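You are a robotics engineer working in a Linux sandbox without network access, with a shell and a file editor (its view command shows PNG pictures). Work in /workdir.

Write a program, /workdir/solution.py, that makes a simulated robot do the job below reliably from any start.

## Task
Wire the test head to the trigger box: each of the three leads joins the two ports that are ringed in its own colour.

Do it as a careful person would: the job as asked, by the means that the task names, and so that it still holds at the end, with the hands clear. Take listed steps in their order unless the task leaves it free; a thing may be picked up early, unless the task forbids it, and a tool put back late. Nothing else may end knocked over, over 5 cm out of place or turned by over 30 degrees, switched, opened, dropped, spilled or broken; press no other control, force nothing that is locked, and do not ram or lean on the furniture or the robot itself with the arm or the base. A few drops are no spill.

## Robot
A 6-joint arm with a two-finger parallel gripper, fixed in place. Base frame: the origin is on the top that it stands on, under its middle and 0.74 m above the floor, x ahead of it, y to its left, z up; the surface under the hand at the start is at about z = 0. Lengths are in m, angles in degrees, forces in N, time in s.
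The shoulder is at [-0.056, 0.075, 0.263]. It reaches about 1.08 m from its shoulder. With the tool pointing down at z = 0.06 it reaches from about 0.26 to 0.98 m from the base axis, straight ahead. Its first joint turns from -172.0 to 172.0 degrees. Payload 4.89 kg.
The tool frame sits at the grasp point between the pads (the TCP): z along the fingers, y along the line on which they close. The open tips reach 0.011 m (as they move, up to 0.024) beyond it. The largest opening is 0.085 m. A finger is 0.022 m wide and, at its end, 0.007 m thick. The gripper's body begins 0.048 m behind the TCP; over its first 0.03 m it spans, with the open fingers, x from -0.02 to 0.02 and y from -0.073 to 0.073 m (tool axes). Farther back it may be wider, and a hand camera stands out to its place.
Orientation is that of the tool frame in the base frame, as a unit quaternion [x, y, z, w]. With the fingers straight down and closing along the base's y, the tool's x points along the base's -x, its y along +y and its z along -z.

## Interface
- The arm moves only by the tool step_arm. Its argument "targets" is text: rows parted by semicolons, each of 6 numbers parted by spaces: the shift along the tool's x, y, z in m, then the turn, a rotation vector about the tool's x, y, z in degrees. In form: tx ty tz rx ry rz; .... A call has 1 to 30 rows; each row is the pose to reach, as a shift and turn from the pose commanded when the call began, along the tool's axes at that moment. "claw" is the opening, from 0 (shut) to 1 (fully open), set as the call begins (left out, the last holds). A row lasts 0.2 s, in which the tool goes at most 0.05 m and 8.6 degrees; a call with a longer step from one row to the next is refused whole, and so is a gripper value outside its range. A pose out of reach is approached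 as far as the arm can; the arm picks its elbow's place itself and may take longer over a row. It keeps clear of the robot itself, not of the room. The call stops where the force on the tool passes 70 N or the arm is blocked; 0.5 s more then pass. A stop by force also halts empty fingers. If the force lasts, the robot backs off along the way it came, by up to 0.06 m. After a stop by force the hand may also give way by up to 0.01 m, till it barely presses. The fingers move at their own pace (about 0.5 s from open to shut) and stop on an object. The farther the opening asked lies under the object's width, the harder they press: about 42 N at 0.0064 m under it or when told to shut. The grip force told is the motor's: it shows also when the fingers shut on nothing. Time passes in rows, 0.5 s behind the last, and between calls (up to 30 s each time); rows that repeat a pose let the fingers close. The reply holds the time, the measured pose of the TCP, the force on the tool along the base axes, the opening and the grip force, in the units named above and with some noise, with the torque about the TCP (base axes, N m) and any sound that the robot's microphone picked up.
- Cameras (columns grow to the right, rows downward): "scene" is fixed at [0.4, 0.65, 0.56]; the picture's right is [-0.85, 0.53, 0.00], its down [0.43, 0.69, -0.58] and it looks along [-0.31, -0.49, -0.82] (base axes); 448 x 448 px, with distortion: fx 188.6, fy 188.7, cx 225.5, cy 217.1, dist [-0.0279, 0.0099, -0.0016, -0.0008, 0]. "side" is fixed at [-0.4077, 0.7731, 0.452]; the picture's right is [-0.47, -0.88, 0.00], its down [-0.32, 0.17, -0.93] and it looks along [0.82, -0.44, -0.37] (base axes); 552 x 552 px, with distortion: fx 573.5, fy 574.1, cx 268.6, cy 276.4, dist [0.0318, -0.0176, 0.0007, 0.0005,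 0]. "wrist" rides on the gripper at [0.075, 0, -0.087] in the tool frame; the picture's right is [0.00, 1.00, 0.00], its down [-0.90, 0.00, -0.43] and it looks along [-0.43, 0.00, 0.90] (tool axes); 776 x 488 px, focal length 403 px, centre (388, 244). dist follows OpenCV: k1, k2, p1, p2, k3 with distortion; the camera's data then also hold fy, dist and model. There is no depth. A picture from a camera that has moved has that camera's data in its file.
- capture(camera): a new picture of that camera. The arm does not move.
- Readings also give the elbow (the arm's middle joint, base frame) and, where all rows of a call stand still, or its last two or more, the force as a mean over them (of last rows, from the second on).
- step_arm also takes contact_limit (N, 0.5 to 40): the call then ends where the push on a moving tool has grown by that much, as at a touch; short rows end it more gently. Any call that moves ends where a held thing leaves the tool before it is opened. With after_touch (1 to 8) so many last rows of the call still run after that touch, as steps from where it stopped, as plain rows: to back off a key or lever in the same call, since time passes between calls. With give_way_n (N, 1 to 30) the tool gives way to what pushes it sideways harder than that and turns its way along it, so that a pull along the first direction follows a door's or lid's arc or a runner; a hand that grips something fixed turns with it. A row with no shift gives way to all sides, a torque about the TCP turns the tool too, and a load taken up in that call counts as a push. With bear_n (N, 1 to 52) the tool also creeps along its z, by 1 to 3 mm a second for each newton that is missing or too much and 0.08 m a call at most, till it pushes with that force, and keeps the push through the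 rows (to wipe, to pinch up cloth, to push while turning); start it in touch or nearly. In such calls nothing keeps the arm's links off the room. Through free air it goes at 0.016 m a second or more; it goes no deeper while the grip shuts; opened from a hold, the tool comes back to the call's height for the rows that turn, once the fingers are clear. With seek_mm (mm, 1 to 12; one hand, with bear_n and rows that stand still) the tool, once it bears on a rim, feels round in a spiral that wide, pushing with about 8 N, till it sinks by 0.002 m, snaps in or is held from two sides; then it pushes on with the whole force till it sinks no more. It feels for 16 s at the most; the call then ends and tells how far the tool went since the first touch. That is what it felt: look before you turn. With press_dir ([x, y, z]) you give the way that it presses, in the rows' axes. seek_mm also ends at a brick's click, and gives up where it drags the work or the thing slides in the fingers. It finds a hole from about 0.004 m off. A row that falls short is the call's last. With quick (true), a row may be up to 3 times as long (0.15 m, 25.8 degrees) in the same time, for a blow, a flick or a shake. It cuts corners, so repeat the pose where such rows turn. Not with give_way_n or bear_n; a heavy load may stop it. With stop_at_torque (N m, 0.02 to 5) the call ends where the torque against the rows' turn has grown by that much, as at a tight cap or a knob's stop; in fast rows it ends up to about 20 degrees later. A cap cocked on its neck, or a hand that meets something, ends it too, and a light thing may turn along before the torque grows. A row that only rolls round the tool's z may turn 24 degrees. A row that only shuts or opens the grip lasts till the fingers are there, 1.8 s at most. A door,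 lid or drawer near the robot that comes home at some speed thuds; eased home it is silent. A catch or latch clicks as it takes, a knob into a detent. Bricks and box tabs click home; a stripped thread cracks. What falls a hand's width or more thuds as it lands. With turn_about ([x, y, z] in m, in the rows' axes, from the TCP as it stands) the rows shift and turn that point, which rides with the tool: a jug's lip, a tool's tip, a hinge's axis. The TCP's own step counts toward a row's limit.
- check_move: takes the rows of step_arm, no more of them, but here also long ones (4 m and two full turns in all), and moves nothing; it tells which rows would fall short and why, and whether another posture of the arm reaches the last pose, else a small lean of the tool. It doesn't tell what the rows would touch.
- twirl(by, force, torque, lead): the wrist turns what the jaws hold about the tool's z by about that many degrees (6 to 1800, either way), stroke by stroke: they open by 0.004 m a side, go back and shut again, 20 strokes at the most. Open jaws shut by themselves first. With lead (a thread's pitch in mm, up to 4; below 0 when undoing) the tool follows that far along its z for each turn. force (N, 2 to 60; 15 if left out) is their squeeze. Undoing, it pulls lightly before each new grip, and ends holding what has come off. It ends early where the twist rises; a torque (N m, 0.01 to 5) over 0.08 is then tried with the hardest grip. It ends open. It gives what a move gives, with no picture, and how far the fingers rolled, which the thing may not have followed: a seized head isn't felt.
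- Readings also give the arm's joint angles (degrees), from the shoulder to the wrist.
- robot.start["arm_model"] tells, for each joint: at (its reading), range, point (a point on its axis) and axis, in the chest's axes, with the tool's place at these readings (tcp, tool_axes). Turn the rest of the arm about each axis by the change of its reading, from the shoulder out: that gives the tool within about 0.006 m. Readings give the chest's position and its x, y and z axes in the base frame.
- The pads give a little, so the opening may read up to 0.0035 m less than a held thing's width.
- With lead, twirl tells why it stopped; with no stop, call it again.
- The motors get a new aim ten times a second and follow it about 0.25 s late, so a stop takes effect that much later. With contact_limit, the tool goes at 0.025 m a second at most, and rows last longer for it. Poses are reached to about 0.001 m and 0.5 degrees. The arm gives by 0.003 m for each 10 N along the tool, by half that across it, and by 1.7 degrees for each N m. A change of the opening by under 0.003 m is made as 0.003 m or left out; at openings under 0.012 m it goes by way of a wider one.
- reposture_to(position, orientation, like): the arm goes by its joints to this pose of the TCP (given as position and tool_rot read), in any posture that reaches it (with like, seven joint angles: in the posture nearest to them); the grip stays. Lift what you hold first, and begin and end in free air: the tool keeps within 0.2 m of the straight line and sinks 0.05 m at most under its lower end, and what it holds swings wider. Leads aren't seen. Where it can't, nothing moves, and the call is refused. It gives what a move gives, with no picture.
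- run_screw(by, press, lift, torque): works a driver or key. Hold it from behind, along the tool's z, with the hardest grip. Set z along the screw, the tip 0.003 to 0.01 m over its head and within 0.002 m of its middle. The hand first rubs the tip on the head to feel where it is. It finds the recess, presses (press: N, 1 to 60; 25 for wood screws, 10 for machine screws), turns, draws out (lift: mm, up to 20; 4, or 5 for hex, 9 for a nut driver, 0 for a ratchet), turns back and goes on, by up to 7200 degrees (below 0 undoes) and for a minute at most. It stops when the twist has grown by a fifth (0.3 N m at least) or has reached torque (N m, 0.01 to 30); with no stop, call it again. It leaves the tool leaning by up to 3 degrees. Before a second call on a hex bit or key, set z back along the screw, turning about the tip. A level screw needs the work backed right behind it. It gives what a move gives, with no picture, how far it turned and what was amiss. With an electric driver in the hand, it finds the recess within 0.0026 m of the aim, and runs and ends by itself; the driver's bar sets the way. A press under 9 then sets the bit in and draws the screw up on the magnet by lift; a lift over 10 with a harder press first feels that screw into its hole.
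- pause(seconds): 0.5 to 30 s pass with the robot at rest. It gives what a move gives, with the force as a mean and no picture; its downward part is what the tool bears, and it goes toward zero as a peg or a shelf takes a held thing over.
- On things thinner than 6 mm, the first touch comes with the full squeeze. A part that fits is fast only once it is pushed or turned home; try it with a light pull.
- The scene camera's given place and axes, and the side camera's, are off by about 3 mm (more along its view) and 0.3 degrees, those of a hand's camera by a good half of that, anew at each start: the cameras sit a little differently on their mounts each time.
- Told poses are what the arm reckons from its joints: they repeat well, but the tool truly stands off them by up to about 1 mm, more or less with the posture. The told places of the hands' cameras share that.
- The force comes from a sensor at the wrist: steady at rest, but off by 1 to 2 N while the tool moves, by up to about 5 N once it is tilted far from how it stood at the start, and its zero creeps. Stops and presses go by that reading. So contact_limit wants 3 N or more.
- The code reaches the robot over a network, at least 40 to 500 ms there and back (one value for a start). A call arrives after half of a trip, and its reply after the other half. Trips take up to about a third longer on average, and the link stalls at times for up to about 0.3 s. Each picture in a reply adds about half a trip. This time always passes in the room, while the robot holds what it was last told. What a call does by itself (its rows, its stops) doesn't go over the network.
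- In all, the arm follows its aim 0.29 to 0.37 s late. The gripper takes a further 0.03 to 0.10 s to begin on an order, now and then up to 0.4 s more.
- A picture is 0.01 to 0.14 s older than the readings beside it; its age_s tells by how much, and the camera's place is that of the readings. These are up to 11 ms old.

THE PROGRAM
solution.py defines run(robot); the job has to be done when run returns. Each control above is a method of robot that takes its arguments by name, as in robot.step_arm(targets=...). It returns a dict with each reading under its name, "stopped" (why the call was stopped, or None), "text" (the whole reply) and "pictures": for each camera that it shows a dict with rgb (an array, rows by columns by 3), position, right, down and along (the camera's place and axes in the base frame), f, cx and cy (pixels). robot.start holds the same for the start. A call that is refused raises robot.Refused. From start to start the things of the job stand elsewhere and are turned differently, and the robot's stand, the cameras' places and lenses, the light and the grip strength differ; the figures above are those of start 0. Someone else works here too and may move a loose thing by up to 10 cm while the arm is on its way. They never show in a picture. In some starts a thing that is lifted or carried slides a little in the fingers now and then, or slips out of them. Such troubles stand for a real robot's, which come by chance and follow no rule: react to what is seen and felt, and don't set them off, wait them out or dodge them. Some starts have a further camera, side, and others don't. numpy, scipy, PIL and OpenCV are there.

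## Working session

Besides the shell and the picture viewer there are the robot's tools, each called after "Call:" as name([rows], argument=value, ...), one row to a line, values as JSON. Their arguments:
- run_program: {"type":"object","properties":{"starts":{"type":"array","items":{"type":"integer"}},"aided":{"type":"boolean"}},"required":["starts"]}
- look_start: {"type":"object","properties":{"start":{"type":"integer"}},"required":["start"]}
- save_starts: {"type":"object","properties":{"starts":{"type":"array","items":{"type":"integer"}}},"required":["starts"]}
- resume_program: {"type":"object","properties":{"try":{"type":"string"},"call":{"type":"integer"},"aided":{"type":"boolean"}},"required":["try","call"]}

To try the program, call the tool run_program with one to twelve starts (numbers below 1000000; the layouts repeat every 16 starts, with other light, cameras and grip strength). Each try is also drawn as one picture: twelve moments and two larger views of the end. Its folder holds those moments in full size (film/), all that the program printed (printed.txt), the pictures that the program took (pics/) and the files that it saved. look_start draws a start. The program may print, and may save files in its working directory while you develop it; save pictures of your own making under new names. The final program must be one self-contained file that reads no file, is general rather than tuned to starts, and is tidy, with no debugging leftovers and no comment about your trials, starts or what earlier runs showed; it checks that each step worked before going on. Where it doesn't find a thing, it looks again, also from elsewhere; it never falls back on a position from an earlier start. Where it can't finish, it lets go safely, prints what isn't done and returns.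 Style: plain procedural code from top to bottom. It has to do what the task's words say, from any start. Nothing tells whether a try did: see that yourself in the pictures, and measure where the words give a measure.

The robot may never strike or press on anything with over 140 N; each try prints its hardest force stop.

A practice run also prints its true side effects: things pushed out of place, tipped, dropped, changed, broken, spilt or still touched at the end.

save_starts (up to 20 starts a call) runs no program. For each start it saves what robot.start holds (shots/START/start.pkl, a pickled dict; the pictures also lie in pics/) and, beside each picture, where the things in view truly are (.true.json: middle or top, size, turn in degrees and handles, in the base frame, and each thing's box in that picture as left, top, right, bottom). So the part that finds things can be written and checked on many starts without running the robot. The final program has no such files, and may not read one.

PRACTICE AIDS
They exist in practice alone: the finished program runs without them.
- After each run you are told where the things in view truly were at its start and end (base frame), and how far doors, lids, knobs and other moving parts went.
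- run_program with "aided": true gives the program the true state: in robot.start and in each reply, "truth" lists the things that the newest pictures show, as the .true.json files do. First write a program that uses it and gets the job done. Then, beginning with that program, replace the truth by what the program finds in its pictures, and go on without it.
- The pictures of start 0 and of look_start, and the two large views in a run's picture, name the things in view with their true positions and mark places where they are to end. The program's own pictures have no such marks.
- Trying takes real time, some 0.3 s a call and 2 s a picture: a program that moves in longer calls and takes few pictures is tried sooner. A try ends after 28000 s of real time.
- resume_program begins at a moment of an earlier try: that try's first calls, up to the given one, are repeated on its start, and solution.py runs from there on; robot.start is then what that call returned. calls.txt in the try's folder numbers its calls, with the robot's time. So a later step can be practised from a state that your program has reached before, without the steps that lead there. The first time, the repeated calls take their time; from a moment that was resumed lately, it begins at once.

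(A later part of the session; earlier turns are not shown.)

Call:
run_program(starts=[304,305,306,307,308,309,310,311,312,313,314,315])

```text
start 304: the program ran to its end; ended at 259 s after 196 calls; force stops 0; side effects: none; picture: runs/034_start304/film.png
truly, at the start (base frame, m): red lead middle [0.172, 0.489, 0.003]; red plug middle [0.302, 0.702, 0.008], turned -86.0 degrees; red plug middle [0.328, 0.293, 0.008], turned -89.0 degrees; green lead middle [0.168, 0.471, 0.006]; green plug middle [0.243, 0.656, 0.008], turned -74.0 degrees; green plug middle [0.323, 0.35, 0.008], turned -75.0 degrees; yellow lead middle [0.224, 0.544, 0.003]; yellow plug middle [0.338, 0.634, 0.008], turned -103.0 degrees; yellow plug middle [0.288, 0.418, 0.008], turned -103.0 degrees
truly, at the end (base frame, m): red lead middle [0.224, 0.473, 0.017]; red plug middle [0.382, 0.615, 0.05], turned -90.0 degrees; red plug middle [0.383, 0.315, 0.05], turned -90.0 degrees; green lead middle [0.261, 0.557, 0.021]; green plug middle [0.384, 0.695, 0.05], turned -89.0 degrees; green plug middle [0.384, 0.425, 0.05], turned -90.0 degrees; yellow lead middle [0.287, 0.45, 0.029]; yellow plug middle [0.384, 0.535, 0.05], turned -90.0 degrees; yellow plug middle [0.384, 0.37, 0.05], turned -91.0 degrees; grating plate middle [0.303, 0.155, 0.009], turned -90.0 degrees; lens plate middle [0.228, 0.155, 0.009], turned -90.0 degrees; projector leaflet middle [0.467, 0.015, 0.133], turned -90.0 degrees; cracked filter middle [0.153, 0.155, 0.009], turned -90.0 degrees; rod thumb nut middle [0.303, -0.015, 0.008], turned 90.0 degrees

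start 305: the program ran to its end; ended at 329 s after 218 calls; force stops 0; side effects: none; picture: runs/034_start305/film.png
truly, at the start (base frame, m): red lead middle [0.698, -0.194, 0.004]; red plug middle [0.903, -0.335, 0.008], turned -180.0 degrees; red plug middle [0.5, -0.344, 0.008], turned -177.0 degrees; green lead middle [0.573, -0.197, 0.004]; green plug middle [0.738, -0.305, 0.008], turned -176.0 degrees; green plug middle [0.425, -0.326, 0.008], turned -177.0 degrees; yellow lead middle [0.713, -0.257, 0.003]; yellow plug middle [0.818, -0.354, 0.008], turned 176.0 degrees; yellow plug middle [0.597, -0.341, 0.008], turned 176.0 degrees; cracked filter middle [0.355, -0.203, 0.009], turned 180.0 degrees
truly, at the end (base frame, m): red lead middle [0.697, -0.296, 0.018]; red plug middle [0.816, -0.432, 0.051], turned 177.0 degrees; red plug middle [0.516, -0.431, 0.05], turned 178.0 degrees; green lead middle [0.753, -0.31, 0.022]; green plug middle [0.895, -0.434, 0.05], turned -180.0 degrees; green plug middle [0.625, -0.434, 0.05], turned -180.0 degrees; yellow lead middle [0.653, -0.337, 0.031]; yellow plug middle [0.735, -0.434, 0.05], turned 180.0 degrees; yellow plug middle [0.57, -0.434, 0.05], turned -180.0 degrees; grating plate middle [0.355, -0.353, 0.009], turned 180.0 degrees; lens plate middle [0.355, -0.278, 0.009], turned 180.0 degrees; projector leaflet middle [0.215, -0.517, 0.133], turned 180.0 degrees; cracked filter middle [0.355, -0.203, 0.009], turned 180.0 degrees; rod thumb nut middle [0.245, -0.353, 0.008], turned 0.0 degrees; rod thumb nut middle [0.185, -0.353, 0.008], turned 0.0 degrees

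start 306: the program ran to its end; ended at 293 s after 206 calls; force stops 0; side effects: none; picture: runs/034_start306/film.png
truly, at the start (base frame, m): red lead middle [0.16, 0.481, 0.003]; red plug middle [0.293, 0.693, 0.008], turned -87.0 degrees; red plug middle [0.314, 0.284, 0.008], turned -87.0 degrees; green lead middle [0.228, 0.475, 0.003]; green plug middle [0.347, 0.633, 0.008], turned -90.0 degrees; green plug middle [0.348, 0.317, 0.008], turned -90.0 degrees; yellow lead middle [0.283, 0.588, 0.005]; yellow plug middle [0.402, 0.672, 0.008], turned -103.0 degrees; yellow plug middle [0.351, 0.456, 0.008], turned -103.0 degrees
truly, at the end (base frame, m): red lead middle [0.28, 0.534, 0.015]; red plug middle [0.432, 0.665, 0.049], turned -90.0 degrees; red plug middle [0.432, 0.365, 0.049], turned -90.0 degrees; green lead middle [0.311, 0.606, 0.021]; green plug middle [0.434, 0.745, 0.05], turned -90.0 degrees; green plug middle [0.434, 0.475, 0.049], turned -89.0 degrees; yellow lead middle [0.333, 0.505, 0.027]; yellow plug middle [0.434, 0.585, 0.05], turned -90.0 degrees; yellow plug middle [0.434, 0.42, 0.05], turned -90.0 degrees; grating plate middle [0.353, 0.205, 0.009], turned -90.0 degrees; lens plate middle [0.278, 0.205, 0.009], turned -90.0 degrees; projector leaflet middle [0.517, 0.065, 0.133], turned -90.0 degrees; cracked filter middle [0.203, 0.205, 0.009], turned -90.0 degrees; rod thumb nut middle [0.353, 0.095, 0.008], turned 90.0 degrees; rod thumb nut middle [0.353, 0.035, 0.008], turned 90.0 degrees

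start 307: the program ran to its end; ended at 262 s after 196 calls; force stops 0; side effects: none; picture: runs/034_start307/film.png
truly, at the start (base frame, m): red lead middle [0.142, 0.585, 0.003]; red plug middle [0.321, 0.76, 0.008], turned -100.0 degrees; red plug middle [0.247, 0.357, 0.008], turned -100.0 degrees; green lead middle [0.218, 0.532, 0.003]; green plug middle [0.321, 0.701, 0.008], turned -84.0 degrees; green plug middle [0.352, 0.387, 0.008], turned -84.0 degrees; yellow lead middle [0.245, 0.462, 0.004]; yellow plug middle [0.328, 0.555, 0.008], turned -87.0 degrees; yellow plug middle [0.34, 0.334, 0.008], turned -87.0 degrees
truly, at the end (base frame, m): red lead middle [0.228, 0.528, 0.016]; red plug middle [0.382, 0.665, 0.049], turned -91.0 degrees; red plug middle [0.382, 0.365, 0.049], turned -90.0 degrees; green lead middle [0.26, 0.608, 0.022]; green plug middle [0.383, 0.745, 0.049], turned -90.0 degrees; green plug middle [0.384, 0.475, 0.05], turned -90.0 degrees; yellow lead middle [0.29, 0.529, 0.029]; yellow plug middle [0.384, 0.585, 0.05], turned -90.0 degrees; yellow plug middle [0.384, 0.42, 0.05], turned -89.0 degrees; grating plate middle [0.303, 0.205, 0.009], turned -90.0 degrees; lens plate middle [0.228, 0.205, 0.009], turned -90.0 degrees; projector leaflet middle [0.467, 0.065, 0.133], turned -90.0 degrees; cracked filter middle [0.153, 0.205, 0.009], turned -90.0 degrees; rod thumb nut middle [0.303, 0.095, 0.008], turned 90.0 degrees; rod thumb nut middle [0.303, 0.035, 0.008], turned 90.0 degrees

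start 308: the program ran to its end; ended at 287 s after 207 calls; force stops 0; side effects: none; picture: runs/034_start308/film.png
truly, at the start (base frame, m): red lead middle [0.198, 0.526, 0.005]; red plug middle [0.363, 0.712, 0.008], turned -96.0 degrees; red plug middle [0.323, 0.31, 0.008], turned -94.0 degrees; green lead middle [0.171, 0.407, 0.003]; green plug middle [0.32, 0.538, 0.008], turned -102.0 degrees; green plug middle [0.256, 0.228, 0.008], turned -101.0 degrees; yellow lead middle [0.256, 0.338, 0.003]; yellow plug middle [0.273, 0.48, 0.008], turned -58.0 degrees; yellow plug middle [0.392, 0.292, 0.008], turned -58.0 degrees; grating plate middle [0.353, 0.155, 0.009], turned -90.0 degrees; lens plate middle [0.278, 0.155, 0.009], turned -90.0 degrees; cracked filter middle [0.203, 0.155, 0.009], turned -90.0 degrees; projector leaflet middle [0.517, 0.015, 0.133], turned -90.0 degrees; rod thumb nut middle [0.353, 0.045, 0.008], turned 90.0 degrees; rod thumb nut middle [0.353, -0.015, 0.008], turned 90.0 degrees
truly, at the end (base frame, m): red lead middle [0.292, 0.505, 0.02]; red plug middle [0.432, 0.616, 0.049], turned -92.0 degrees; red plug middle [0.431, 0.316, 0.05], turned -93.0 degrees; green lead middle [0.306, 0.565, 0.023]; green plug middle [0.434, 0.695, 0.05], turned -90.0 degrees; green plug middle [0.434, 0.425, 0.05], turned -90.0 degrees; yellow lead middle [0.339, 0.444, 0.03]; yellow plug middle [0.434, 0.535, 0.05], turned -90.0 degrees; yellow plug middle [0.434, 0.37, 0.05], turned -89.0 degrees; grating plate middle [0.353, 0.155, 0.009], turned -90.0 degrees; lens plate middle [0.278, 0.155, 0.009], turned -90.0 degrees; projector leaflet middle [0.517, 0.015, 0.133], turned -90.0 degrees; cracked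 filter middle [0.203, 0.155, 0.009], turned -90.0 degrees; rod thumb nut middle [0.353, 0.045, 0.008], turned 90.0 degrees; rod thumb nut middle [0.353, -0.015, 0.008], turned 90.0 degrees

start 309: the program ran to its end; ended at 354 s after 205 calls; force stops 0; side effects: none; picture: runs/034_start309/film.png
truly, at the start (base frame, m): red lead middle [0.167, 0.555, 0.004]; red plug middle [0.287, 0.751, 0.008], turned -93.0 degrees; red plug middle [0.333, 0.345, 0.008], turned -92.0 degrees; green lead middle [0.143, 0.479, 0.004]; green plug middle [0.301, 0.598, 0.008], turned -106.0 degrees; green plug middle [0.214, 0.294, 0.008], turned -106.0 degrees; yellow lead middle [0.221, 0.598, 0.003]; yellow plug middle [0.348, 0.668, 0.008], turned -111.0 degrees; yellow plug middle [0.265, 0.462, 0.008], turned -112.0 degrees; cracked filter middle [0.153, 0.205, 0.009], turned -90.0 degrees
truly, at the end (base frame, m): red lead middle [0.244, 0.526, 0.018]; red plug middle [0.382, 0.665, 0.049], turned -90.0 degrees; red plug middle [0.382, 0.365, 0.049], turned -90.0 degrees; green lead middle [0.258, 0.605, 0.021]; green plug middle [0.384, 0.745, 0.05], turned -90.0 degrees; green plug middle [0.384, 0.475, 0.049], turned -90.0 degrees; yellow lead middle [0.287, 0.505, 0.03]; yellow plug middle [0.384, 0.585, 0.05], turned -91.0 degrees; yellow plug middle [0.383, 0.42, 0.05], turned -90.0 degrees; grating plate middle [0.303, 0.205, 0.009], turned -90.0 degrees; lens plate middle [0.228, 0.205, 0.009], turned -90.0 degrees; projector leaflet middle [0.467, 0.065, 0.133], turned -90.0 degrees; cracked filter middle [0.153, 0.205, 0.009], turned -90.0 degrees; rod thumb nut middle [0.303, 0.095, 0.008], turned 90.0 degrees; rod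 thumb nut middle [0.303, 0.035, 0.008], turned 90.0 degrees

start 310: the program ran to its end; ended at 263 s after 200 calls; force stops 0; side effects: none; picture: runs/034_start310/film.png
truly, at the start (base frame, m): red lead middle [0.671, -0.183, 0.003]; red plug middle [0.888, -0.308, 0.008], turned -175.0 degrees; red plug middle [0.48, -0.345, 0.008], turned -175.0 degrees; green lead middle [0.694, -0.27, 0.003]; green plug middle [0.856, -0.384, 0.008], turned -178.0 degrees; green plug middle [0.54, -0.394, 0.008], turned -178.0 degrees; yellow lead middle [0.686, -0.274, 0.003]; yellow plug middle [0.798, -0.363, 0.008], turned -179.0 degrees; yellow plug middle [0.576, -0.365, 0.008], turned -179.0 degrees; cracked filter middle [0.355, -0.203, 0.009], turned 180.0 degrees; lens plate middle [0.355, -0.278, 0.009], turned 180.0 degrees; grating plate middle [0.355, -0.353, 0.009], turned 180.0 degrees; rod thumb nut middle [0.245, -0.353, 0.008], turned 0.0 degrees; rod thumb nut middle [0.185, -0.353, 0.008], turned 0.0 degrees
truly, at the end (base frame, m): red lead middle [0.662, -0.271, 0.015]; red plug middle [0.815, -0.432, 0.049], turned 180.0 degrees; red plug middle [0.515, -0.431, 0.049], turned -180.0 degrees; green lead middle [0.759, -0.311, 0.023]; green plug middle [0.895, -0.434, 0.05], turned 179.0 degrees; green plug middle [0.625, -0.434, 0.05], turned -179.0 degrees; yellow lead middle [0.653, -0.337, 0.029]; yellow plug middle [0.735, -0.434, 0.05], turned 180.0 degrees; yellow plug middle [0.57, -0.434, 0.05], turned 180.0 degrees; grating plate middle [0.355, -0.353, 0.009], turned 180.0 degrees; lens plate middle [0.355, -0.278, 0.009], turned 180.0 degrees; projector leaflet middle [0.215, -0.517, 0.133], turned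 180.0 degrees; cracked filter middle [0.355, -0.203, 0.009], turned 180.0 degrees; rod thumb nut middle [0.245, -0.353, 0.008], turned 0.0 degrees; rod thumb nut middle [0.185, -0.353, 0.008], turned 0.0 degrees

start 311: the program ran to its end; ended at 351 s after 226 calls; force stops 0; side effects: none; picture: runs/034_start311/film.png
truly, at the start (base frame, m): red lead middle [0.221, 0.452, 0.003]; red plug middle [0.369, 0.658, 0.008], turned -91.0 degrees; red plug middle [0.363, 0.248, 0.008], turned -93.0 degrees; green lead middle [0.217, 0.437, 0.007]; green plug middle [0.294, 0.612, 0.008], turned -81.0 degrees; green plug middle [0.373, 0.304, 0.008], turned -80.0 degrees; yellow lead middle [0.231, 0.467, 0.005]; yellow plug middle [0.355, 0.538, 0.008], turned -111.0 degrees; yellow plug middle [0.275, 0.33, 0.008], turned -112.0 degrees
truly, at the end (base frame, m): red lead middle [0.273, 0.423, 0.017]; red plug middle [0.432, 0.565, 0.05], turned -90.0 degrees; red plug middle [0.433, 0.265, 0.049], turned -90.0 degrees; green lead middle [0.325, 0.482, 0.024]; green plug middle [0.434, 0.645, 0.05], turned -89.0 degrees; green plug middle [0.434, 0.375, 0.05], turned -90.0 degrees; yellow lead middle [0.338, 0.412, 0.026]; yellow plug middle [0.434, 0.486, 0.05], turned -92.0 degrees; yellow plug middle [0.434, 0.32, 0.049], turned -90.0 degrees; grating plate middle [0.353, 0.105, 0.009], turned -90.0 degrees; lens plate middle [0.278, 0.105, 0.009], turned -90.0 degrees; projector leaflet middle [0.517, -0.035, 0.133], turned -90.0 degrees; cracked filter middle [0.203, 0.105, 0.009], turned -90.0 degrees; rod thumb nut middle [0.353, -0.005, 0.008], turned 90.0 degrees; rod thumb nut middle [0.353, -0.065, 0.008], turned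 90.0 degrees

start 312: the program ran to its end; ended at 315 s after 237 calls; force stops 0; side effects: none; picture: runs/034_start312/film.png
truly, at the start (base frame, m): red lead middle [0.458, -0.214, 0.003]; red plug middle [0.691, -0.307, 0.008], turned -167.0 degrees; red plug middle [0.292, -0.402, 0.008], turned -167.0 degrees; green lead middle [0.513, -0.272, 0.003]; green plug middle [0.659, -0.406, 0.008], turned 174.0 degrees; green plug middle [0.344, -0.375, 0.008], turned 174.0 degrees; yellow lead middle [0.514, -0.3, 0.003]; yellow plug middle [0.624, -0.392, 0.008], turned 179.0 degrees; yellow plug middle [0.402, -0.389, 0.008], turned 179.0 degrees
truly, at the end (base frame, m): red lead middle [0.464, -0.274, 0.015]; red plug middle [0.615, -0.432, 0.05], turned 180.0 degrees; red plug middle [0.315, -0.432, 0.049], turned -180.0 degrees; green lead middle [0.558, -0.311, 0.022]; green plug middle [0.696, -0.434, 0.05], turned 179.0 degrees; green plug middle [0.425, -0.434, 0.049], turned -179.0 degrees; yellow lead middle [0.453, -0.337, 0.029]; yellow plug middle [0.535, -0.434, 0.05], turned 180.0 degrees; yellow plug middle [0.37, -0.434, 0.05], turned -179.0 degrees; grating plate middle [0.155, -0.353, 0.009], turned 180.0 degrees; lens plate middle [0.155, -0.278, 0.009], turned 180.0 degrees; projector leaflet middle [0.015, -0.517, 0.133], turned 180.0 degrees; cracked filter middle [0.155, -0.203, 0.009], turned 180.0 degrees

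start 313: the program ran to its end; ended at 303 s after 228 calls; force stops 0; side effects: none; picture: runs/034_start313/film.png
truly, at the start (base frame, m): red lead middle [0.096, 0.436, 0.003]; red plug middle [0.247, 0.636, 0.008], turned -92.0 degrees; red plug middle [0.234, 0.226, 0.008], turned -92.0 degrees; green lead middle [0.185, 0.407, 0.004]; green plug middle [0.299, 0.57, 0.008], turned -87.0 degrees; green plug middle [0.309, 0.253, 0.008], turned -88.0 degrees; yellow lead middle [0.255, 0.512, 0.003]; yellow plug middle [0.341, 0.626, 0.008], turned -88.0 degrees; yellow plug middle [0.35, 0.404, 0.008], turned -88.0 degrees
truly, at the end (base frame, m): red lead middle [0.222, 0.46, 0.015]; red plug middle [0.382, 0.615, 0.048], turned -90.0 degrees; red plug middle [0.382, 0.315, 0.049], turned -90.0 degrees; green lead middle [0.261, 0.559, 0.022]; green plug middle [0.384, 0.695, 0.05], turned -90.0 degrees; green plug middle [0.384, 0.425, 0.049], turned -89.0 degrees; yellow lead middle [0.288, 0.453, 0.028]; yellow plug middle [0.384, 0.535, 0.049], turned -90.0 degrees; yellow plug middle [0.384, 0.37, 0.049], turned -90.0 degrees; grating plate middle [0.303, 0.155, 0.009], turned -90.0 degrees; lens plate middle [0.228, 0.155, 0.009], turned -90.0 degrees; projector leaflet middle [0.467, 0.015, 0.133], turned -90.0 degrees; cracked filter middle [0.153, 0.155, 0.009], turned -90.0 degrees

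start 314: the program ran to its end; ended at 290 s after 195 calls; force stops 0; side effects: none; picture: runs/034_start314/film.png
truly, at the start (base frame, m): red lead middle [0.196, 0.594, 0.003]; red plug middle [0.369, 0.776, 0.008], turned -99.0 degrees; red plug middle [0.308, 0.37, 0.008], turned -99.0 degrees; green lead middle [0.265, 0.55, 0.003]; green plug middle [0.373, 0.713, 0.008], turned -88.0 degrees; green plug middle [0.394, 0.398, 0.008], turned -87.0 degrees; yellow lead middle [0.235, 0.561, 0.007]; yellow plug middle [0.339, 0.663, 0.008], turned -95.0 degrees; yellow plug middle [0.313, 0.442, 0.008], turned -95.0 degrees; grating plate middle [0.353, 0.205, 0.009], turned -90.0 degrees
truly, at the end (base frame, m): red lead middle [0.274, 0.523, 0.015]; red plug middle [0.432, 0.665, 0.049], turned -90.0 degrees; red plug middle [0.432, 0.365, 0.049], turned -90.0 degrees; green lead middle [0.311, 0.607, 0.02]; green plug middle [0.434, 0.745, 0.049], turned -90.0 degrees; green plug middle [0.434, 0.475, 0.05], turned -89.0 degrees; yellow lead middle [0.337, 0.504, 0.028]; yellow plug middle [0.434, 0.585, 0.049], turned -90.0 degrees; yellow plug middle [0.434, 0.421, 0.05], turned -92.0 degrees; grating plate middle [0.353, 0.205, 0.009], turned -90.0 degrees; lens plate middle [0.278, 0.205, 0.009], turned -90.0 degrees; projector leaflet middle [0.517, 0.065, 0.133], turned -90.0 degrees; cracked filter middle [0.203, 0.205, 0.009], turned -90.0 degrees; rod thumb nut middle [0.353, 0.095, 0.008], turned 90.0 degrees; rod thumb nut middle [0.353, 0.035, 0.008], turned 90.0 degrees

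start 315: the program ran to its end; ended at 310 s after 204 calls; force stops 0; side effects: none; picture: runs/034_start315/film.png
truly, at the start (base frame, m): red lead middle [0.142, 0.624, 0.003]; red plug middle [0.293, 0.824, 0.008], turned -92.0 degrees; red plug middle [0.279, 0.414, 0.008], turned -92.0 degrees; green lead middle [0.18, 0.63, 0.003]; green plug middle [0.326, 0.763, 0.008], turned -101.0 degrees; green plug middle [0.267, 0.452, 0.008], turned -101.0 degrees; yellow lead middle [0.222, 0.635, 0.003]; yellow plug middle [0.336, 0.721, 0.008], turned -104.0 degrees; yellow plug middle [0.284, 0.505, 0.008], turned -104.0 degrees; projector leaflet middle [0.467, 0.115, 0.133], turned -90.0 degrees; grating plate middle [0.303, 0.255, 0.009], turned -90.0 degrees; rod thumb nut middle [0.303, 0.145, 0.008], turned 90.0 degrees; rod thumb nut middle [0.303, 0.085, 0.008], turned 90.0 degrees; lens plate middle [0.228, 0.255, 0.009], turned -90.0 degrees; cracked filter middle [0.153, 0.255, 0.009], turned -90.0 degrees; scrap tray middle [0.263, -0.045, 0.011], turned -90.0 degrees
truly, at the end (base frame, m): red lead middle [0.224, 0.571, 0.017]; red plug middle [0.383, 0.715, 0.05], turned -90.0 degrees; red plug middle [0.382, 0.415, 0.049], turned -90.0 degrees; green lead middle [0.26, 0.66, 0.02]; green plug middle [0.384, 0.795, 0.05], turned -90.0 degrees; green plug middle [0.384, 0.525, 0.05], turned -90.0 degrees; yellow lead middle [0.288, 0.553, 0.029]; yellow plug middle [0.384, 0.635, 0.049], turned -91.0 degrees; yellow plug middle [0.384, 0.47, 0.05], turned -90.0 degrees; grating plate middle [0.303, 0.255, 0.009], turned -90.0 degrees; lens plate middle [0.228, 0.255, 0.009], turned -90.0 degrees; projector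 leaflet middle [0.467, 0.115, 0.133], turned -90.0 degrees; cracked filter middle [0.153, 0.255, 0.009], turned -90.0 degrees; rod thumb nut middle [0.303, 0.145, 0.008], turned 90.0 degrees; rod thumb nut middle [0.303, 0.085, 0.008], turned 90.0 degrees
```

Call:
run_program(starts=[316,317,318,319])

```text
start 316: the program ran to its end; ended at 315 s after 207 calls; force stops 0; side effects: none; picture: runs/035_start316/film.png
truly, at the start (base frame, m): red lead middle [0.693, -0.191, 0.004]; red plug middle [0.907, -0.316, 0.008], turned -175.0 degrees; red plug middle [0.499, -0.353, 0.008], turned -175.0 degrees; green lead middle [0.66, -0.188, 0.003]; green plug middle [0.77, -0.354, 0.008], turned 159.0 degrees; green plug middle [0.471, -0.245, 0.008], turned 160.0 degrees; yellow lead middle [0.582, -0.26, 0.004]; yellow plug middle [0.728, -0.273, 0.008], turned -144.0 degrees; yellow plug middle [0.549, -0.404, 0.008], turned -144.0 degrees; projector leaflet middle [0.215, -0.517, 0.133], turned 180.0 degrees; grating plate middle [0.355, -0.353, 0.009], turned 180.0 degrees; lens plate middle [0.355, -0.278, 0.009], turned 180.0 degrees; rod thumb nut middle [0.245, -0.353, 0.008], turned 0.0 degrees; rod thumb nut middle [0.185, -0.353, 0.008], turned 0.0 degrees; cracked filter middle [0.355, -0.203, 0.009], turned 180.0 degrees; scrap tray middle [0.055, -0.313, 0.011], turned 180.0 degrees
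truly, at the end (base frame, m): red lead middle [0.688, -0.296, 0.016]; red plug middle [0.815, -0.432, 0.049], turned 179.0 degrees; red plug middle [0.515, -0.432, 0.049], turned 180.0 degrees; green lead middle [0.756, -0.308, 0.023]; green plug middle [0.895, -0.434, 0.05], turned -180.0 degrees; green plug middle [0.625, -0.434, 0.05], turned -180.0 degrees; yellow lead middle [0.653, -0.333, 0.028]; yellow plug middle [0.735, -0.434, 0.049], turned -180.0 degrees; yellow plug middle [0.57, -0.434, 0.05], turned -180.0 degrees; grating plate middle [0.355, -0.353, 0.009], turned 180.0 degrees; lens plate middle [0.355, -0.278, 0.009], turned 180.0 degrees; projector leaflet middle [0.215, -0.517, 0.133], turned 180.0 degrees; cracked filter middle [0.355, -0.203, 0.009], turned 180.0 degrees; rod thumb nut middle [0.245, -0.353, 0.008], turned 0.0 degrees; rod thumb nut middle [0.185, -0.353, 0.008], turned 0.0 degrees

start 317: the program ran to its end; ended at 325 s after 199 calls; force stops 0; side effects: none; picture: runs/035_start317/film.png
truly, at the start (base frame, m): red lead middle [0.215, 0.548, 0.003]; red plug middle [0.405, 0.71, 0.008], turned -104.0 degrees; red plug middle [0.304, 0.313, 0.008], turned -104.0 degrees; green lead middle [0.246, 0.414, 0.005]; green plug middle [0.377, 0.576, 0.008], turned -89.0 degrees; green plug middle [0.38, 0.26, 0.008], turned -89.0 degrees; yellow lead middle [0.244, 0.442, 0.003]; yellow plug middle [0.275, 0.582, 0.008], turned -63.0 degrees; yellow plug middle [0.375, 0.384, 0.008], turned -63.0 degrees; projector leaflet middle [0.517, 0.015, 0.133], turned -90.0 degrees; grating plate middle [0.353, 0.155, 0.009], turned -90.0 degrees; lens plate middle [0.278, 0.155, 0.009], turned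 -90.0 degrees
truly, at the end (base frame, m): red lead middle [0.274, 0.478, 0.016]; red plug middle [0.432, 0.615, 0.05], turned -90.0 degrees; red plug middle [0.431, 0.315, 0.05], turned -90.0 degrees; green lead middle [0.298, 0.558, 0.022]; green plug middle [0.434, 0.695, 0.05], turned -90.0 degrees; green plug middle [0.434, 0.425, 0.05], turned -90.0 degrees; yellow lead middle [0.337, 0.453, 0.031]; yellow plug middle [0.434, 0.535, 0.05], turned -90.0 degrees; yellow plug middle [0.434, 0.37, 0.05], turned -90.0 degrees; grating plate middle [0.353, 0.155, 0.009], turned -90.0 degrees; lens plate middle [0.278, 0.155, 0.009], turned -90.0 degrees; projector leaflet middle [0.517, 0.015, 0.133], turned -90.0 degrees; cracked filter middle [0.203, 0.155, 0.009], turned -90.0 degrees; rod thumb nut middle [0.353, 0.045, 0.008], turned 90.0 degrees; rod thumb nut middle [0.353, -0.015, 0.008], turned 90.0 degrees

start 318: the program ran to its end; ended at 317 s after 210 calls; force stops 0; side effects: none; picture: runs/035_start318/film.png
truly, at the start (base frame, m): red lead middle [0.689, -0.19, 0.004]; red plug middle [0.878, -0.28, 0.008], turned 170.0 degrees; red plug middle [0.498, -0.371, 0.008], turned -173.0 degrees; green lead middle [0.638, -0.169, 0.004]; green plug middle [0.769, -0.301, 0.008], turned 167.0 degrees; green plug middle [0.463, -0.272, 0.008], turned 171.0 degrees; yellow lead middle [0.714, -0.237, 0.003]; yellow plug middle [0.825, -0.329, 0.008], turned 180.0 degrees; yellow plug middle [0.603, -0.326, 0.008], turned -180.0 degrees; projector leaflet middle [0.215, -0.517, 0.133], turned 180.0 degrees; rod thumb nut middle [0.185, -0.353, 0.008], turned 0.0 degrees; rod thumb nut middle [0.245, -0.353, 0.008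], turned 0.0 degrees; scrap tray middle [0.055, -0.313, 0.011], turned 180.0 degrees; grating plate middle [0.355, -0.353, 0.009], turned 180.0 degrees; new filter middle [0.075, -0.208, 0.009], turned 180.0 degrees; lens plate middle [0.355, -0.278, 0.009], turned 180.0 degrees
truly, at the end (base frame, m): red lead middle [0.682, -0.295, 0.017]; red plug middle [0.816, -0.432, 0.05], turned 178.0 degrees; red plug middle [0.515, -0.432, 0.049], turned -179.0 degrees; green lead middle [0.754, -0.308, 0.023]; green plug middle [0.895, -0.434, 0.05], turned -180.0 degrees; green plug middle [0.625, -0.434, 0.05], turned -180.0 degrees; yellow lead middle [0.653, -0.337, 0.031]; yellow plug middle [0.735, -0.434, 0.05], turned -180.0 degrees; yellow plug middle [0.57, -0.434, 0.05], turned -180.0 degrees; grating plate middle [0.355, -0.353, 0.009], turned 180.0 degrees; lens plate middle [0.355, -0.278, 0.009], turned 180.0 degrees; projector leaflet middle [0.215, -0.517, 0.133], turned 180.0 degrees; cracked filter middle [0.355, -0.203, 0.009], turned 180.0 degrees; rod thumb nut middle [0.245, -0.353, 0.008], turned 0.0 degrees; rod thumb nut middle [0.185, -0.353, 0.008], turned 0.0 degrees

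start 319: the program ran to its end; ended at 303 s after 196 calls; force stops 0; side effects: none; picture: runs/035_start319/film.png
truly, at the start (base frame, m): red lead middle [0.204, 0.487, 0.003]; red plug middle [0.318, 0.71, 0.008], turned -82.0 degrees; red plug middle [0.376, 0.304, 0.008], turned -82.0 degrees; green lead middle [0.24, 0.532, 0.003]; green plug middle [0.396, 0.655, 0.008], turned -105.0 degrees; green plug middle [0.317, 0.356, 0.008], turned -100.0 degrees; yellow lead middle [0.291, 0.442, 0.003]; yellow plug middle [0.366, 0.564, 0.008], turned -82.0 degrees; yellow plug middle [0.395, 0.344, 0.008], turned -82.0 degrees
truly, at the end (base frame, m): red lead middle [0.273, 0.471, 0.016]; red plug middle [0.433, 0.615, 0.049], turned -90.0 degrees; red plug middle [0.432, 0.315, 0.049], turned -90.0 degrees; green lead middle [0.312, 0.557, 0.021]; green plug middle [0.434, 0.695, 0.05], turned -90.0 degrees; green plug middle [0.434, 0.425, 0.05], turned -90.0 degrees; yellow lead middle [0.337, 0.453, 0.029]; yellow plug middle [0.434, 0.535, 0.049], turned -90.0 degrees; yellow plug middle [0.434, 0.37, 0.05], turned -90.0 degrees; grating plate middle [0.353, 0.155, 0.009], turned -90.0 degrees; lens plate middle [0.278, 0.155, 0.009], turned -90.0 degrees; projector leaflet middle [0.517, 0.015, 0.133], turned -90.0 degrees; cracked filter middle [0.203, 0.155, 0.009], turned -90.0 degrees; rod thumb nut middle [0.353, 0.045, 0.008], turned 90.0 degrees; rod thumb nut middle [0.353, -0.015, 0.008], turned 90.0 degrees
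```

```bash
cd /workdir; md5sum solution.py; for d in runs/034_* runs/035_*; do echo "$d printed: $(wc -c < $d/printed.txt) $(awk '{s=s ($4=="capture"?"C":($4=="check_move"?"":"."))} END{print s}' $d/calls.txt)"; done; head -3 runs/034_start312/calls.txt; cat runs/034_start312/printed.txt; cat runs/034_start312/pics/$(ls runs/034_start312/pics | grep json | head -1)
```

```text
9f9f9dde36f5734e25bb7c1da4dc85d5  solution.py
runs/034_start304 printed: 0 .C.C.C.C.C.C.C.C.C.C.C..C.C...C.....C........C.C...C.....C.........C.C.C....C......C........C.C...C.....C........C.C...C.....C........C.C.....C......C........C.C.
runs/034_start305 printed: 0 .C.C.C.C.C.C.C.C.C.C.C..C.C.C...C.....C..........C.C.C...C.....C........C.C.C.C.C...C........C..........C.C...C.......C.........C.C....C.....C.........C.C....C......C........C.C.
runs/034_start306 printed: 0 ..C.C.C.C.C.C.C.C.C.C.C..C.C...C.....C.........C.C...C.....C............C.C...C.....C........C.C...C.......C..........C.C...C.....C........C.C...C......C..............C.C.
runs/034_start307 printed: 0 ..C.C.C.C.C.C.C.C.C.C.C..C.C...C.....C........C.C...C.....C.........C.C...C.......C........C.C.C...C.....C........C.C...C.....C.........C.C...C.....C.........C.C.
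runs/034_start308 printed: 0 .C..C.C.C.C.C.C.C.C.C.C.C..C.C...C.....C........C.C...C.....C........C.C...C.......C.........C.C.....C.......C.........C.C.....C.....C.........C.C.....C.......C.........C.C.
runs/034_start309 printed: 0 ..C....C.C.C.C.C.C.C.C.C.C.C..C.C...C.....C........C.C...C......C..........C.C...C.....C........C.C....C......C.........C.C...C.....C........C.C.....C.......C.........C.C.
runs/034_start310 printed: 0 ..C.C.C.C.C.C.C.C.C.C.C..C.C...C......C..........C.C....C.....C.........C.C...C.....C.........C.C.....C......C.........C.C...C.....C........C.C...C.....C........C.C.
runs/034_start311 printed: 0 .C.C.C.C.C.C.C.C.C.C.C..C.C...C.....C..........C.C...C.....C.........C.C...C.....C.........C.C.C....C......C........C.C.....C.....C........C.C...C.......C.........C.C...C.....C........C.C.
runs/034_start312 printed: 0 .C.C.C.C.C.C.C.C.C.C.C..C.C...C.....C.........C.C...C.....C.........C.C....C......C..........C.C...C.....C........C.C...C.....C........C.C.....C......C.............C...C.C.C...C......C........C.C.
runs/034_start313 printed: 0 .C.C.C.C.C.C.C.C.C.C.C..C.C...C.....C.........C.C...C.....C.........C.C...C.......C.........C.C...C..........C.C...C.....C........C.C...C.....C..........C.C.....C.....C..............C.C.
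runs/034_start314 printed: 0 .C.C.C.C.C.C.C.C.C.C.C..C.C...C.....C.........C.C....C......C........C.C...C.....C........C.C...C.....C..........C.C...C.....C.........C.C...C......C.........C.C.
runs/034_start315 printed: 0 ..C.C.C.C.C.C.C.C.C.C.C.C.C..C.C...C.....C........C.C...C.....C..........C.C...C.....C.........C.C...C.....C...........C.C...C......C.........C.C....C......C........C.C.
runs/035_start316 printed: 0 ..C..C.C.C.C.C.C.C.C.C.C.C..C.C...C.....C.........C.C...C.......C..........C.C...C......C.........C.C...C......C.........C.C...C.....C........C.C.....C.....C..........C.C.
runs/035_start317 printed: 0 .C.C.C.C.C.C.C.C.C.C.C.C..C.C...C.....C.........C.C...C......C..........C.C...C......C.........C.C.....C.....C........C.C...C.....C.........C.C...C.....C........C.C.
runs/035_start318 printed: 0 ..C.C.C.C.C.C.C.C.C.C.C.C.C..C.C...C.....C........C.C...C.....C........C.C...C........C...........C.C...C.....C.........C.C.....C.......C.........C.C...C......C.........C.C.
runs/035_start319 printed: 0 .C.C.C.C.C.C.C.C.C.C.C..C.C...C.....C..........C.C....C.....C........C.C...C.....C.........C.C...C.....C........C.C...C.....C.........C.C.....C......C.........C.C.
1 1.1 s check_move
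2 4.7 s step_arm
3 4.7 s capture
{"position": [0.4, 0.65, 0.56], "right": [-0.994, 0.109, 0.0], "down": [0.0501, 0.457, -0.888], "along": [-0.0968, -0.8828, -0.4597], "f": 243.1, "cx": 225.5, "cy": 217.1, "fy": 243.1, "dist": [-0.0279, 0.0099, -0.0016, -0.0008, 0], "model": "radial", "age_s": 0.038}
```

View /workdir/runs/034_start312/film.png

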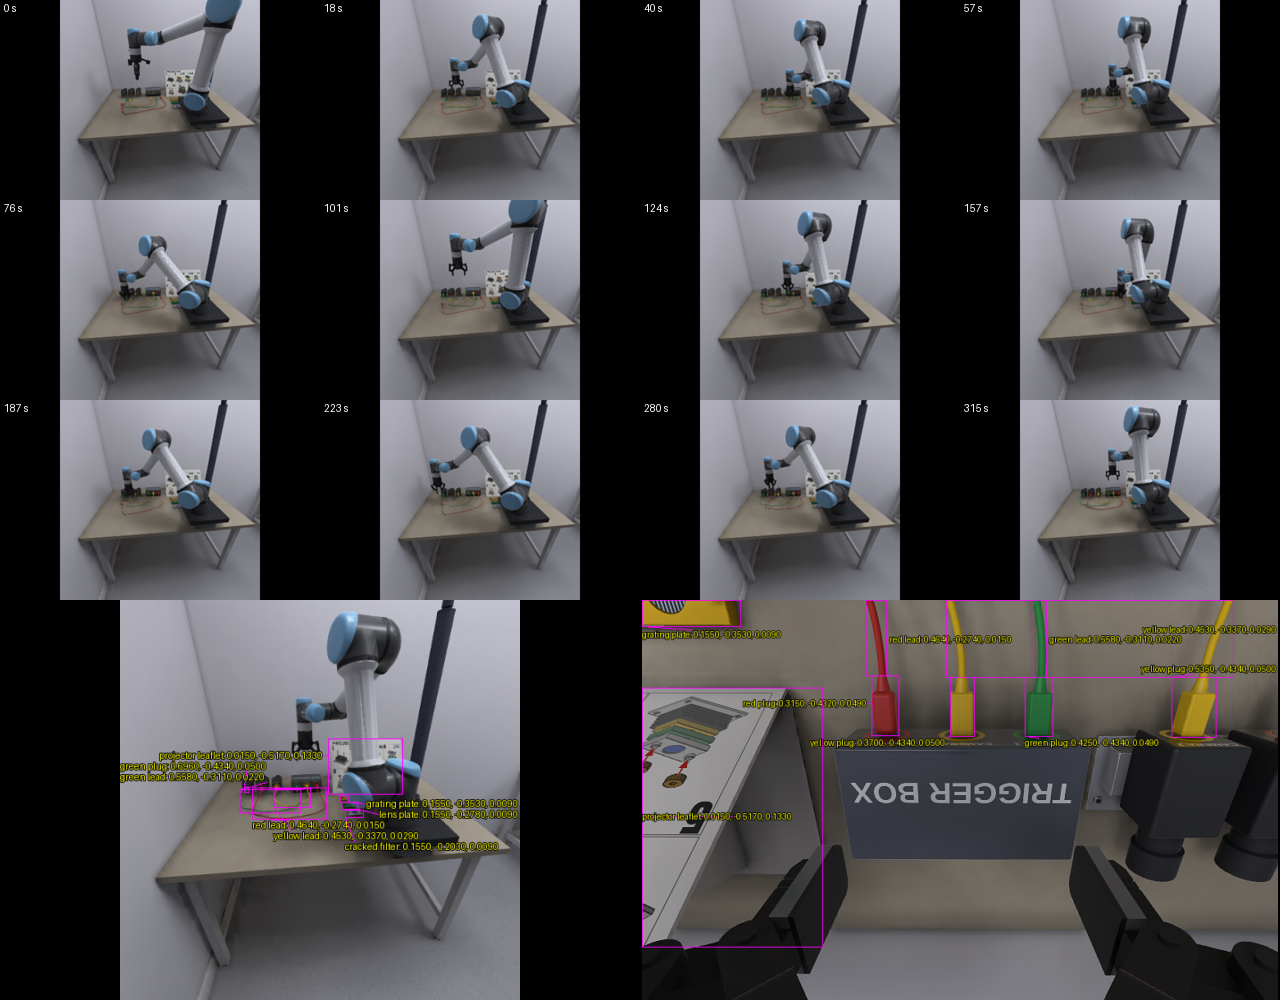

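```bash
cd /workdir && md5sum solution.py solution_final_copy.txt && wc -l solution.py && ls runs | tail -20 && for s in 311 312 313; do d=$(ls -d runs/*_start$s); echo "== $d"; wc -l $d/calls.txt; cat $d/printed.txt; done; cat picno.py mont.py
```

```text
9f9f9dde36f5734e25bb7c1da4dc85d5  solution.py
9f9f9dde36f5734e25bb7c1da4dc85d5  solution_final_copy.txt
1178 solution.py
033_start280
033_start282
033_start284
033_start285
034_start304
034_start305
034_start306
034_start307
034_start308
034_start309
034_start310
034_start311
034_start312
034_start313
034_start314
034_start315
035_start316
035_start317
035_start318
035_start319
== runs/034_start311
226 runs/034_start311/calls.txt
== runs/034_start312
237 runs/034_start312/calls.txt
== runs/034_start313
228 runs/034_start313/calls.txt
import sys, glob
run = sys.argv[1]
caps = [int(l.split()[0]) for l in open(f'runs/{run}/calls.txt') if 'capture' in l]
pics = sorted(p.split('/')[-1][:-10] for p in glob.glob(f'runs/{run}/pics/*_wrist.png'))
pics = sorted(pics, key=int)
m = dict(zip(caps[::-1], pics[::-1]))
print(' '.join(f'runs/{run}/pics/{m[max(c for c in m if c <= int(a))]}_wrist.png' for a in sys.argv[2:]))
import sys, cv2, numpy as np
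out, cols, sc = sys.argv[1], int(sys.argv[2]), float(sys.argv[3])
ims = []
for f in sys.argv[4:]:
    im = cv2.imread(f); im = cv2.resize(im, None, fx=sc, fy=sc, interpolation=cv2.INTER_AREA if sc < 1 else cv2.INTER_CUBIC)
    cv2.putText(im, f.split('/')[-1][:12], (5, 15), 0, 0.5, (255, 255, 255), 1); ims.append(im)
h = max(i.shape[0] for i in ims); w = max(i.shape[1] for i in ims)
ims = [cv2.copyMakeBorder(i, 0, h - i.shape[0], 0, w - i.shape[1], cv2.BORDER_CONSTANT) for i in ims]
while len(ims) % cols: ims.append(np.zeros_like(ims[0]))
cv2.imwrite(out, np.vstack([np.hstack(ims[i:i + cols]) for i in range(0, len(ims), cols)]))
```

```bash
cd /workdir && d=$(ls -d runs/*_start313) && cut -c1-170 $d/calls.txt | sed -n 1,200p
```

```text
1 1.1 s check_move
2 3.6 s step_arm
3 3.6 s capture
4 6.5 s step_arm
5 6.6 s capture
6 8.2 s step_arm
7 8.3 s capture
8 9.9 s step_arm
9 10.0 s capture
10 11.7 s step_arm
11 11.8 s capture
12 13.2 s step_arm
13 13.3 s capture
14 14.9 s step_arm
15 14.9 s capture
16 17.4 s step_arm
17 17.5 s capture
18 19.8 s step_arm
19 19.9 s capture
20 22.4 s step_arm
21 22.4 s capture
22 25.0 s step_arm
23 25.1 s capture
24 26.4 s step_arm
25 26.4 s check_move
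26 28.5 s step_arm
27 28.6 s capture
28 29.3 s check_move
29 31.6 s step_arm
30 31.7 s capture
31 31.9 s check_move
32 31.9 s check_move
33 33.3 s step_arm
34 34.8 s step_arm
35 36.7 s step_arm
36 36.8 s capture
37 38.9 s step_arm
38 40.2 s step_arm
39 41.8 s step_arm
40 44.1 s step_arm
41 50.4 s step_arm
42 50.5 s capture
43 54.6 s step_arm
44 54.7 s check_move
45 56.0 s step_arm
46 57.3 s step_arm
47 58.6 s step_arm
48 60.0 s step_arm
49 61.3 s step_arm
50 63.1 s step_arm
51 64.8 s step_arm
52 64.8 s check_move
53 67.6 s step_arm
54 67.6 s capture
55 68.4 s check_move
56 70.8 s step_arm
57 70.8 s capture
58 71.0 s check_move
59 71.0 s check_move
60 72.4 s step_arm
61 73.9 s step_arm
62 76.0 s step_arm
63 76.1 s capture
64 78.2 s step_arm
65 79.5 s step_arm
66 81.3 s step_arm
67 83.6 s step_arm
68 86.1 s step_arm
69 86.2 s capture
70 90.1 s step_arm
71 90.2 s check_move
72 91.6 s step_arm
73 93.0 s step_arm
74 94.3 s step_arm
75 95.6 s step_arm
76 96.9 s step_arm
77 98.8 s step_arm
78 100.5 s step_arm
79 100.6 s check_move
80 103.1 s step_arm
81 103.2 s capture
82 104.0 s check_move
83 106.7 s step_arm
84 106.8 s capture
85 106.9 s check_move
86 107.0 s check_move
87 108.3 s step_arm
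88 109.8 s step_arm
89 111.8 s step_arm
90 111.8 s capture
91 113.9 s step_arm
92 115.2 s step_arm
93 116.8 s step_arm
94 120.3 s step_arm
95 127.0 s step_arm
96 128.2 s step_arm
97 130.5 s step_arm
98 130.5 s capture
99 134.6 s step_arm
100 134.7 s check_move
101 136.0 s step_arm
102 137.3 s step_arm
103 138.7 s step_arm
104 140.0 s step_arm
105 141.3 s step_arm
106 143.1 s step_arm
107 144.8 s step_arm
108 144.8 s check_move
109 147.2 s step_arm
110 147.2 s capture
111 147.7 s check_move
112 150.4 s step_arm
113 150.5 s capture
114 150.7 s check_move
115 150.8 s check_move
116 150.8 s check_move
117 150.9 s check_move
118 151.0 s check_move
119 151.0 s check_move
120 152.3 s step_arm
121 153.9 s step_arm
122 155.8 s step_arm
123 155.9 s capture
124 157.9 s step_arm
125 159.3 s step_arm
126 160.8 s step_arm
127 163.2 s step_arm
128 169.1 s step_arm
129 171.2 s step_arm
130 172.7 s step_arm
131 174.1 s step_arm
132 176.2 s step_arm
133 176.3 s check_move
134 178.8 s step_arm
135 178.8 s capture
136 179.3 s check_move
137 181.8 s step_arm
138 181.9 s capture
139 182.1 s check_move
140 182.1 s check_move
141 183.5 s step_arm
142 185.0 s step_arm
143 186.9 s step_arm
144 187.0 s capture
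145 189.0 s step_arm
146 190.3 s step_arm
147 191.9 s step_arm
148 194.2 s step_arm
149 196.3 s step_arm
150 196.4 s capture
151 200.5 s step_arm
152 200.5 s check_move
153 201.9 s step_arm
154 203.2 s step_arm
155 204.5 s step_arm
156 205.9 s step_arm
157 207.6 s step_arm
158 209.3 s step_arm
159 209.4 s check_move
160 211.9 s step_arm
161 212.0 s capture
162 212.3 s check_move
163 214.9 s step_arm
164 214.9 s capture
165 215.1 s check_move
166 215.2 s check_move
167 216.5 s step_arm
168 218.0 s step_arm
169 219.9 s step_arm
170 220.1 s capture
171 222.2 s step_arm
172 223.5 s step_arm
173 225.1 s step_arm
174 227.4 s step_arm
175 231.9 s step_arm
176 232.0 s capture
177 236.0 s step_arm
178 236.1 s check_move
179 237.4 s step_arm
180 238.7 s step_arm
181 240.1 s step_arm
182 241.4 s step_arm
183 242.7 s step_arm
184 244.1 s step_arm
185 245.8 s step_arm
186 247.5 s step_arm
187 247.6 s check_move
188 249.9 s step_arm
189 250.0 s capture
190 250.2 s check_move
191 252.5 s step_arm
192 252.5 s capture
193 252.7 s check_move
194 252.8 s check_move
195 253.9 s step_arm
196 255.4 s step_arm
197 257.4 s step_arm
198 258.5 s step_arm
199 259.8 s step_arm
200 259.8 s capture
```

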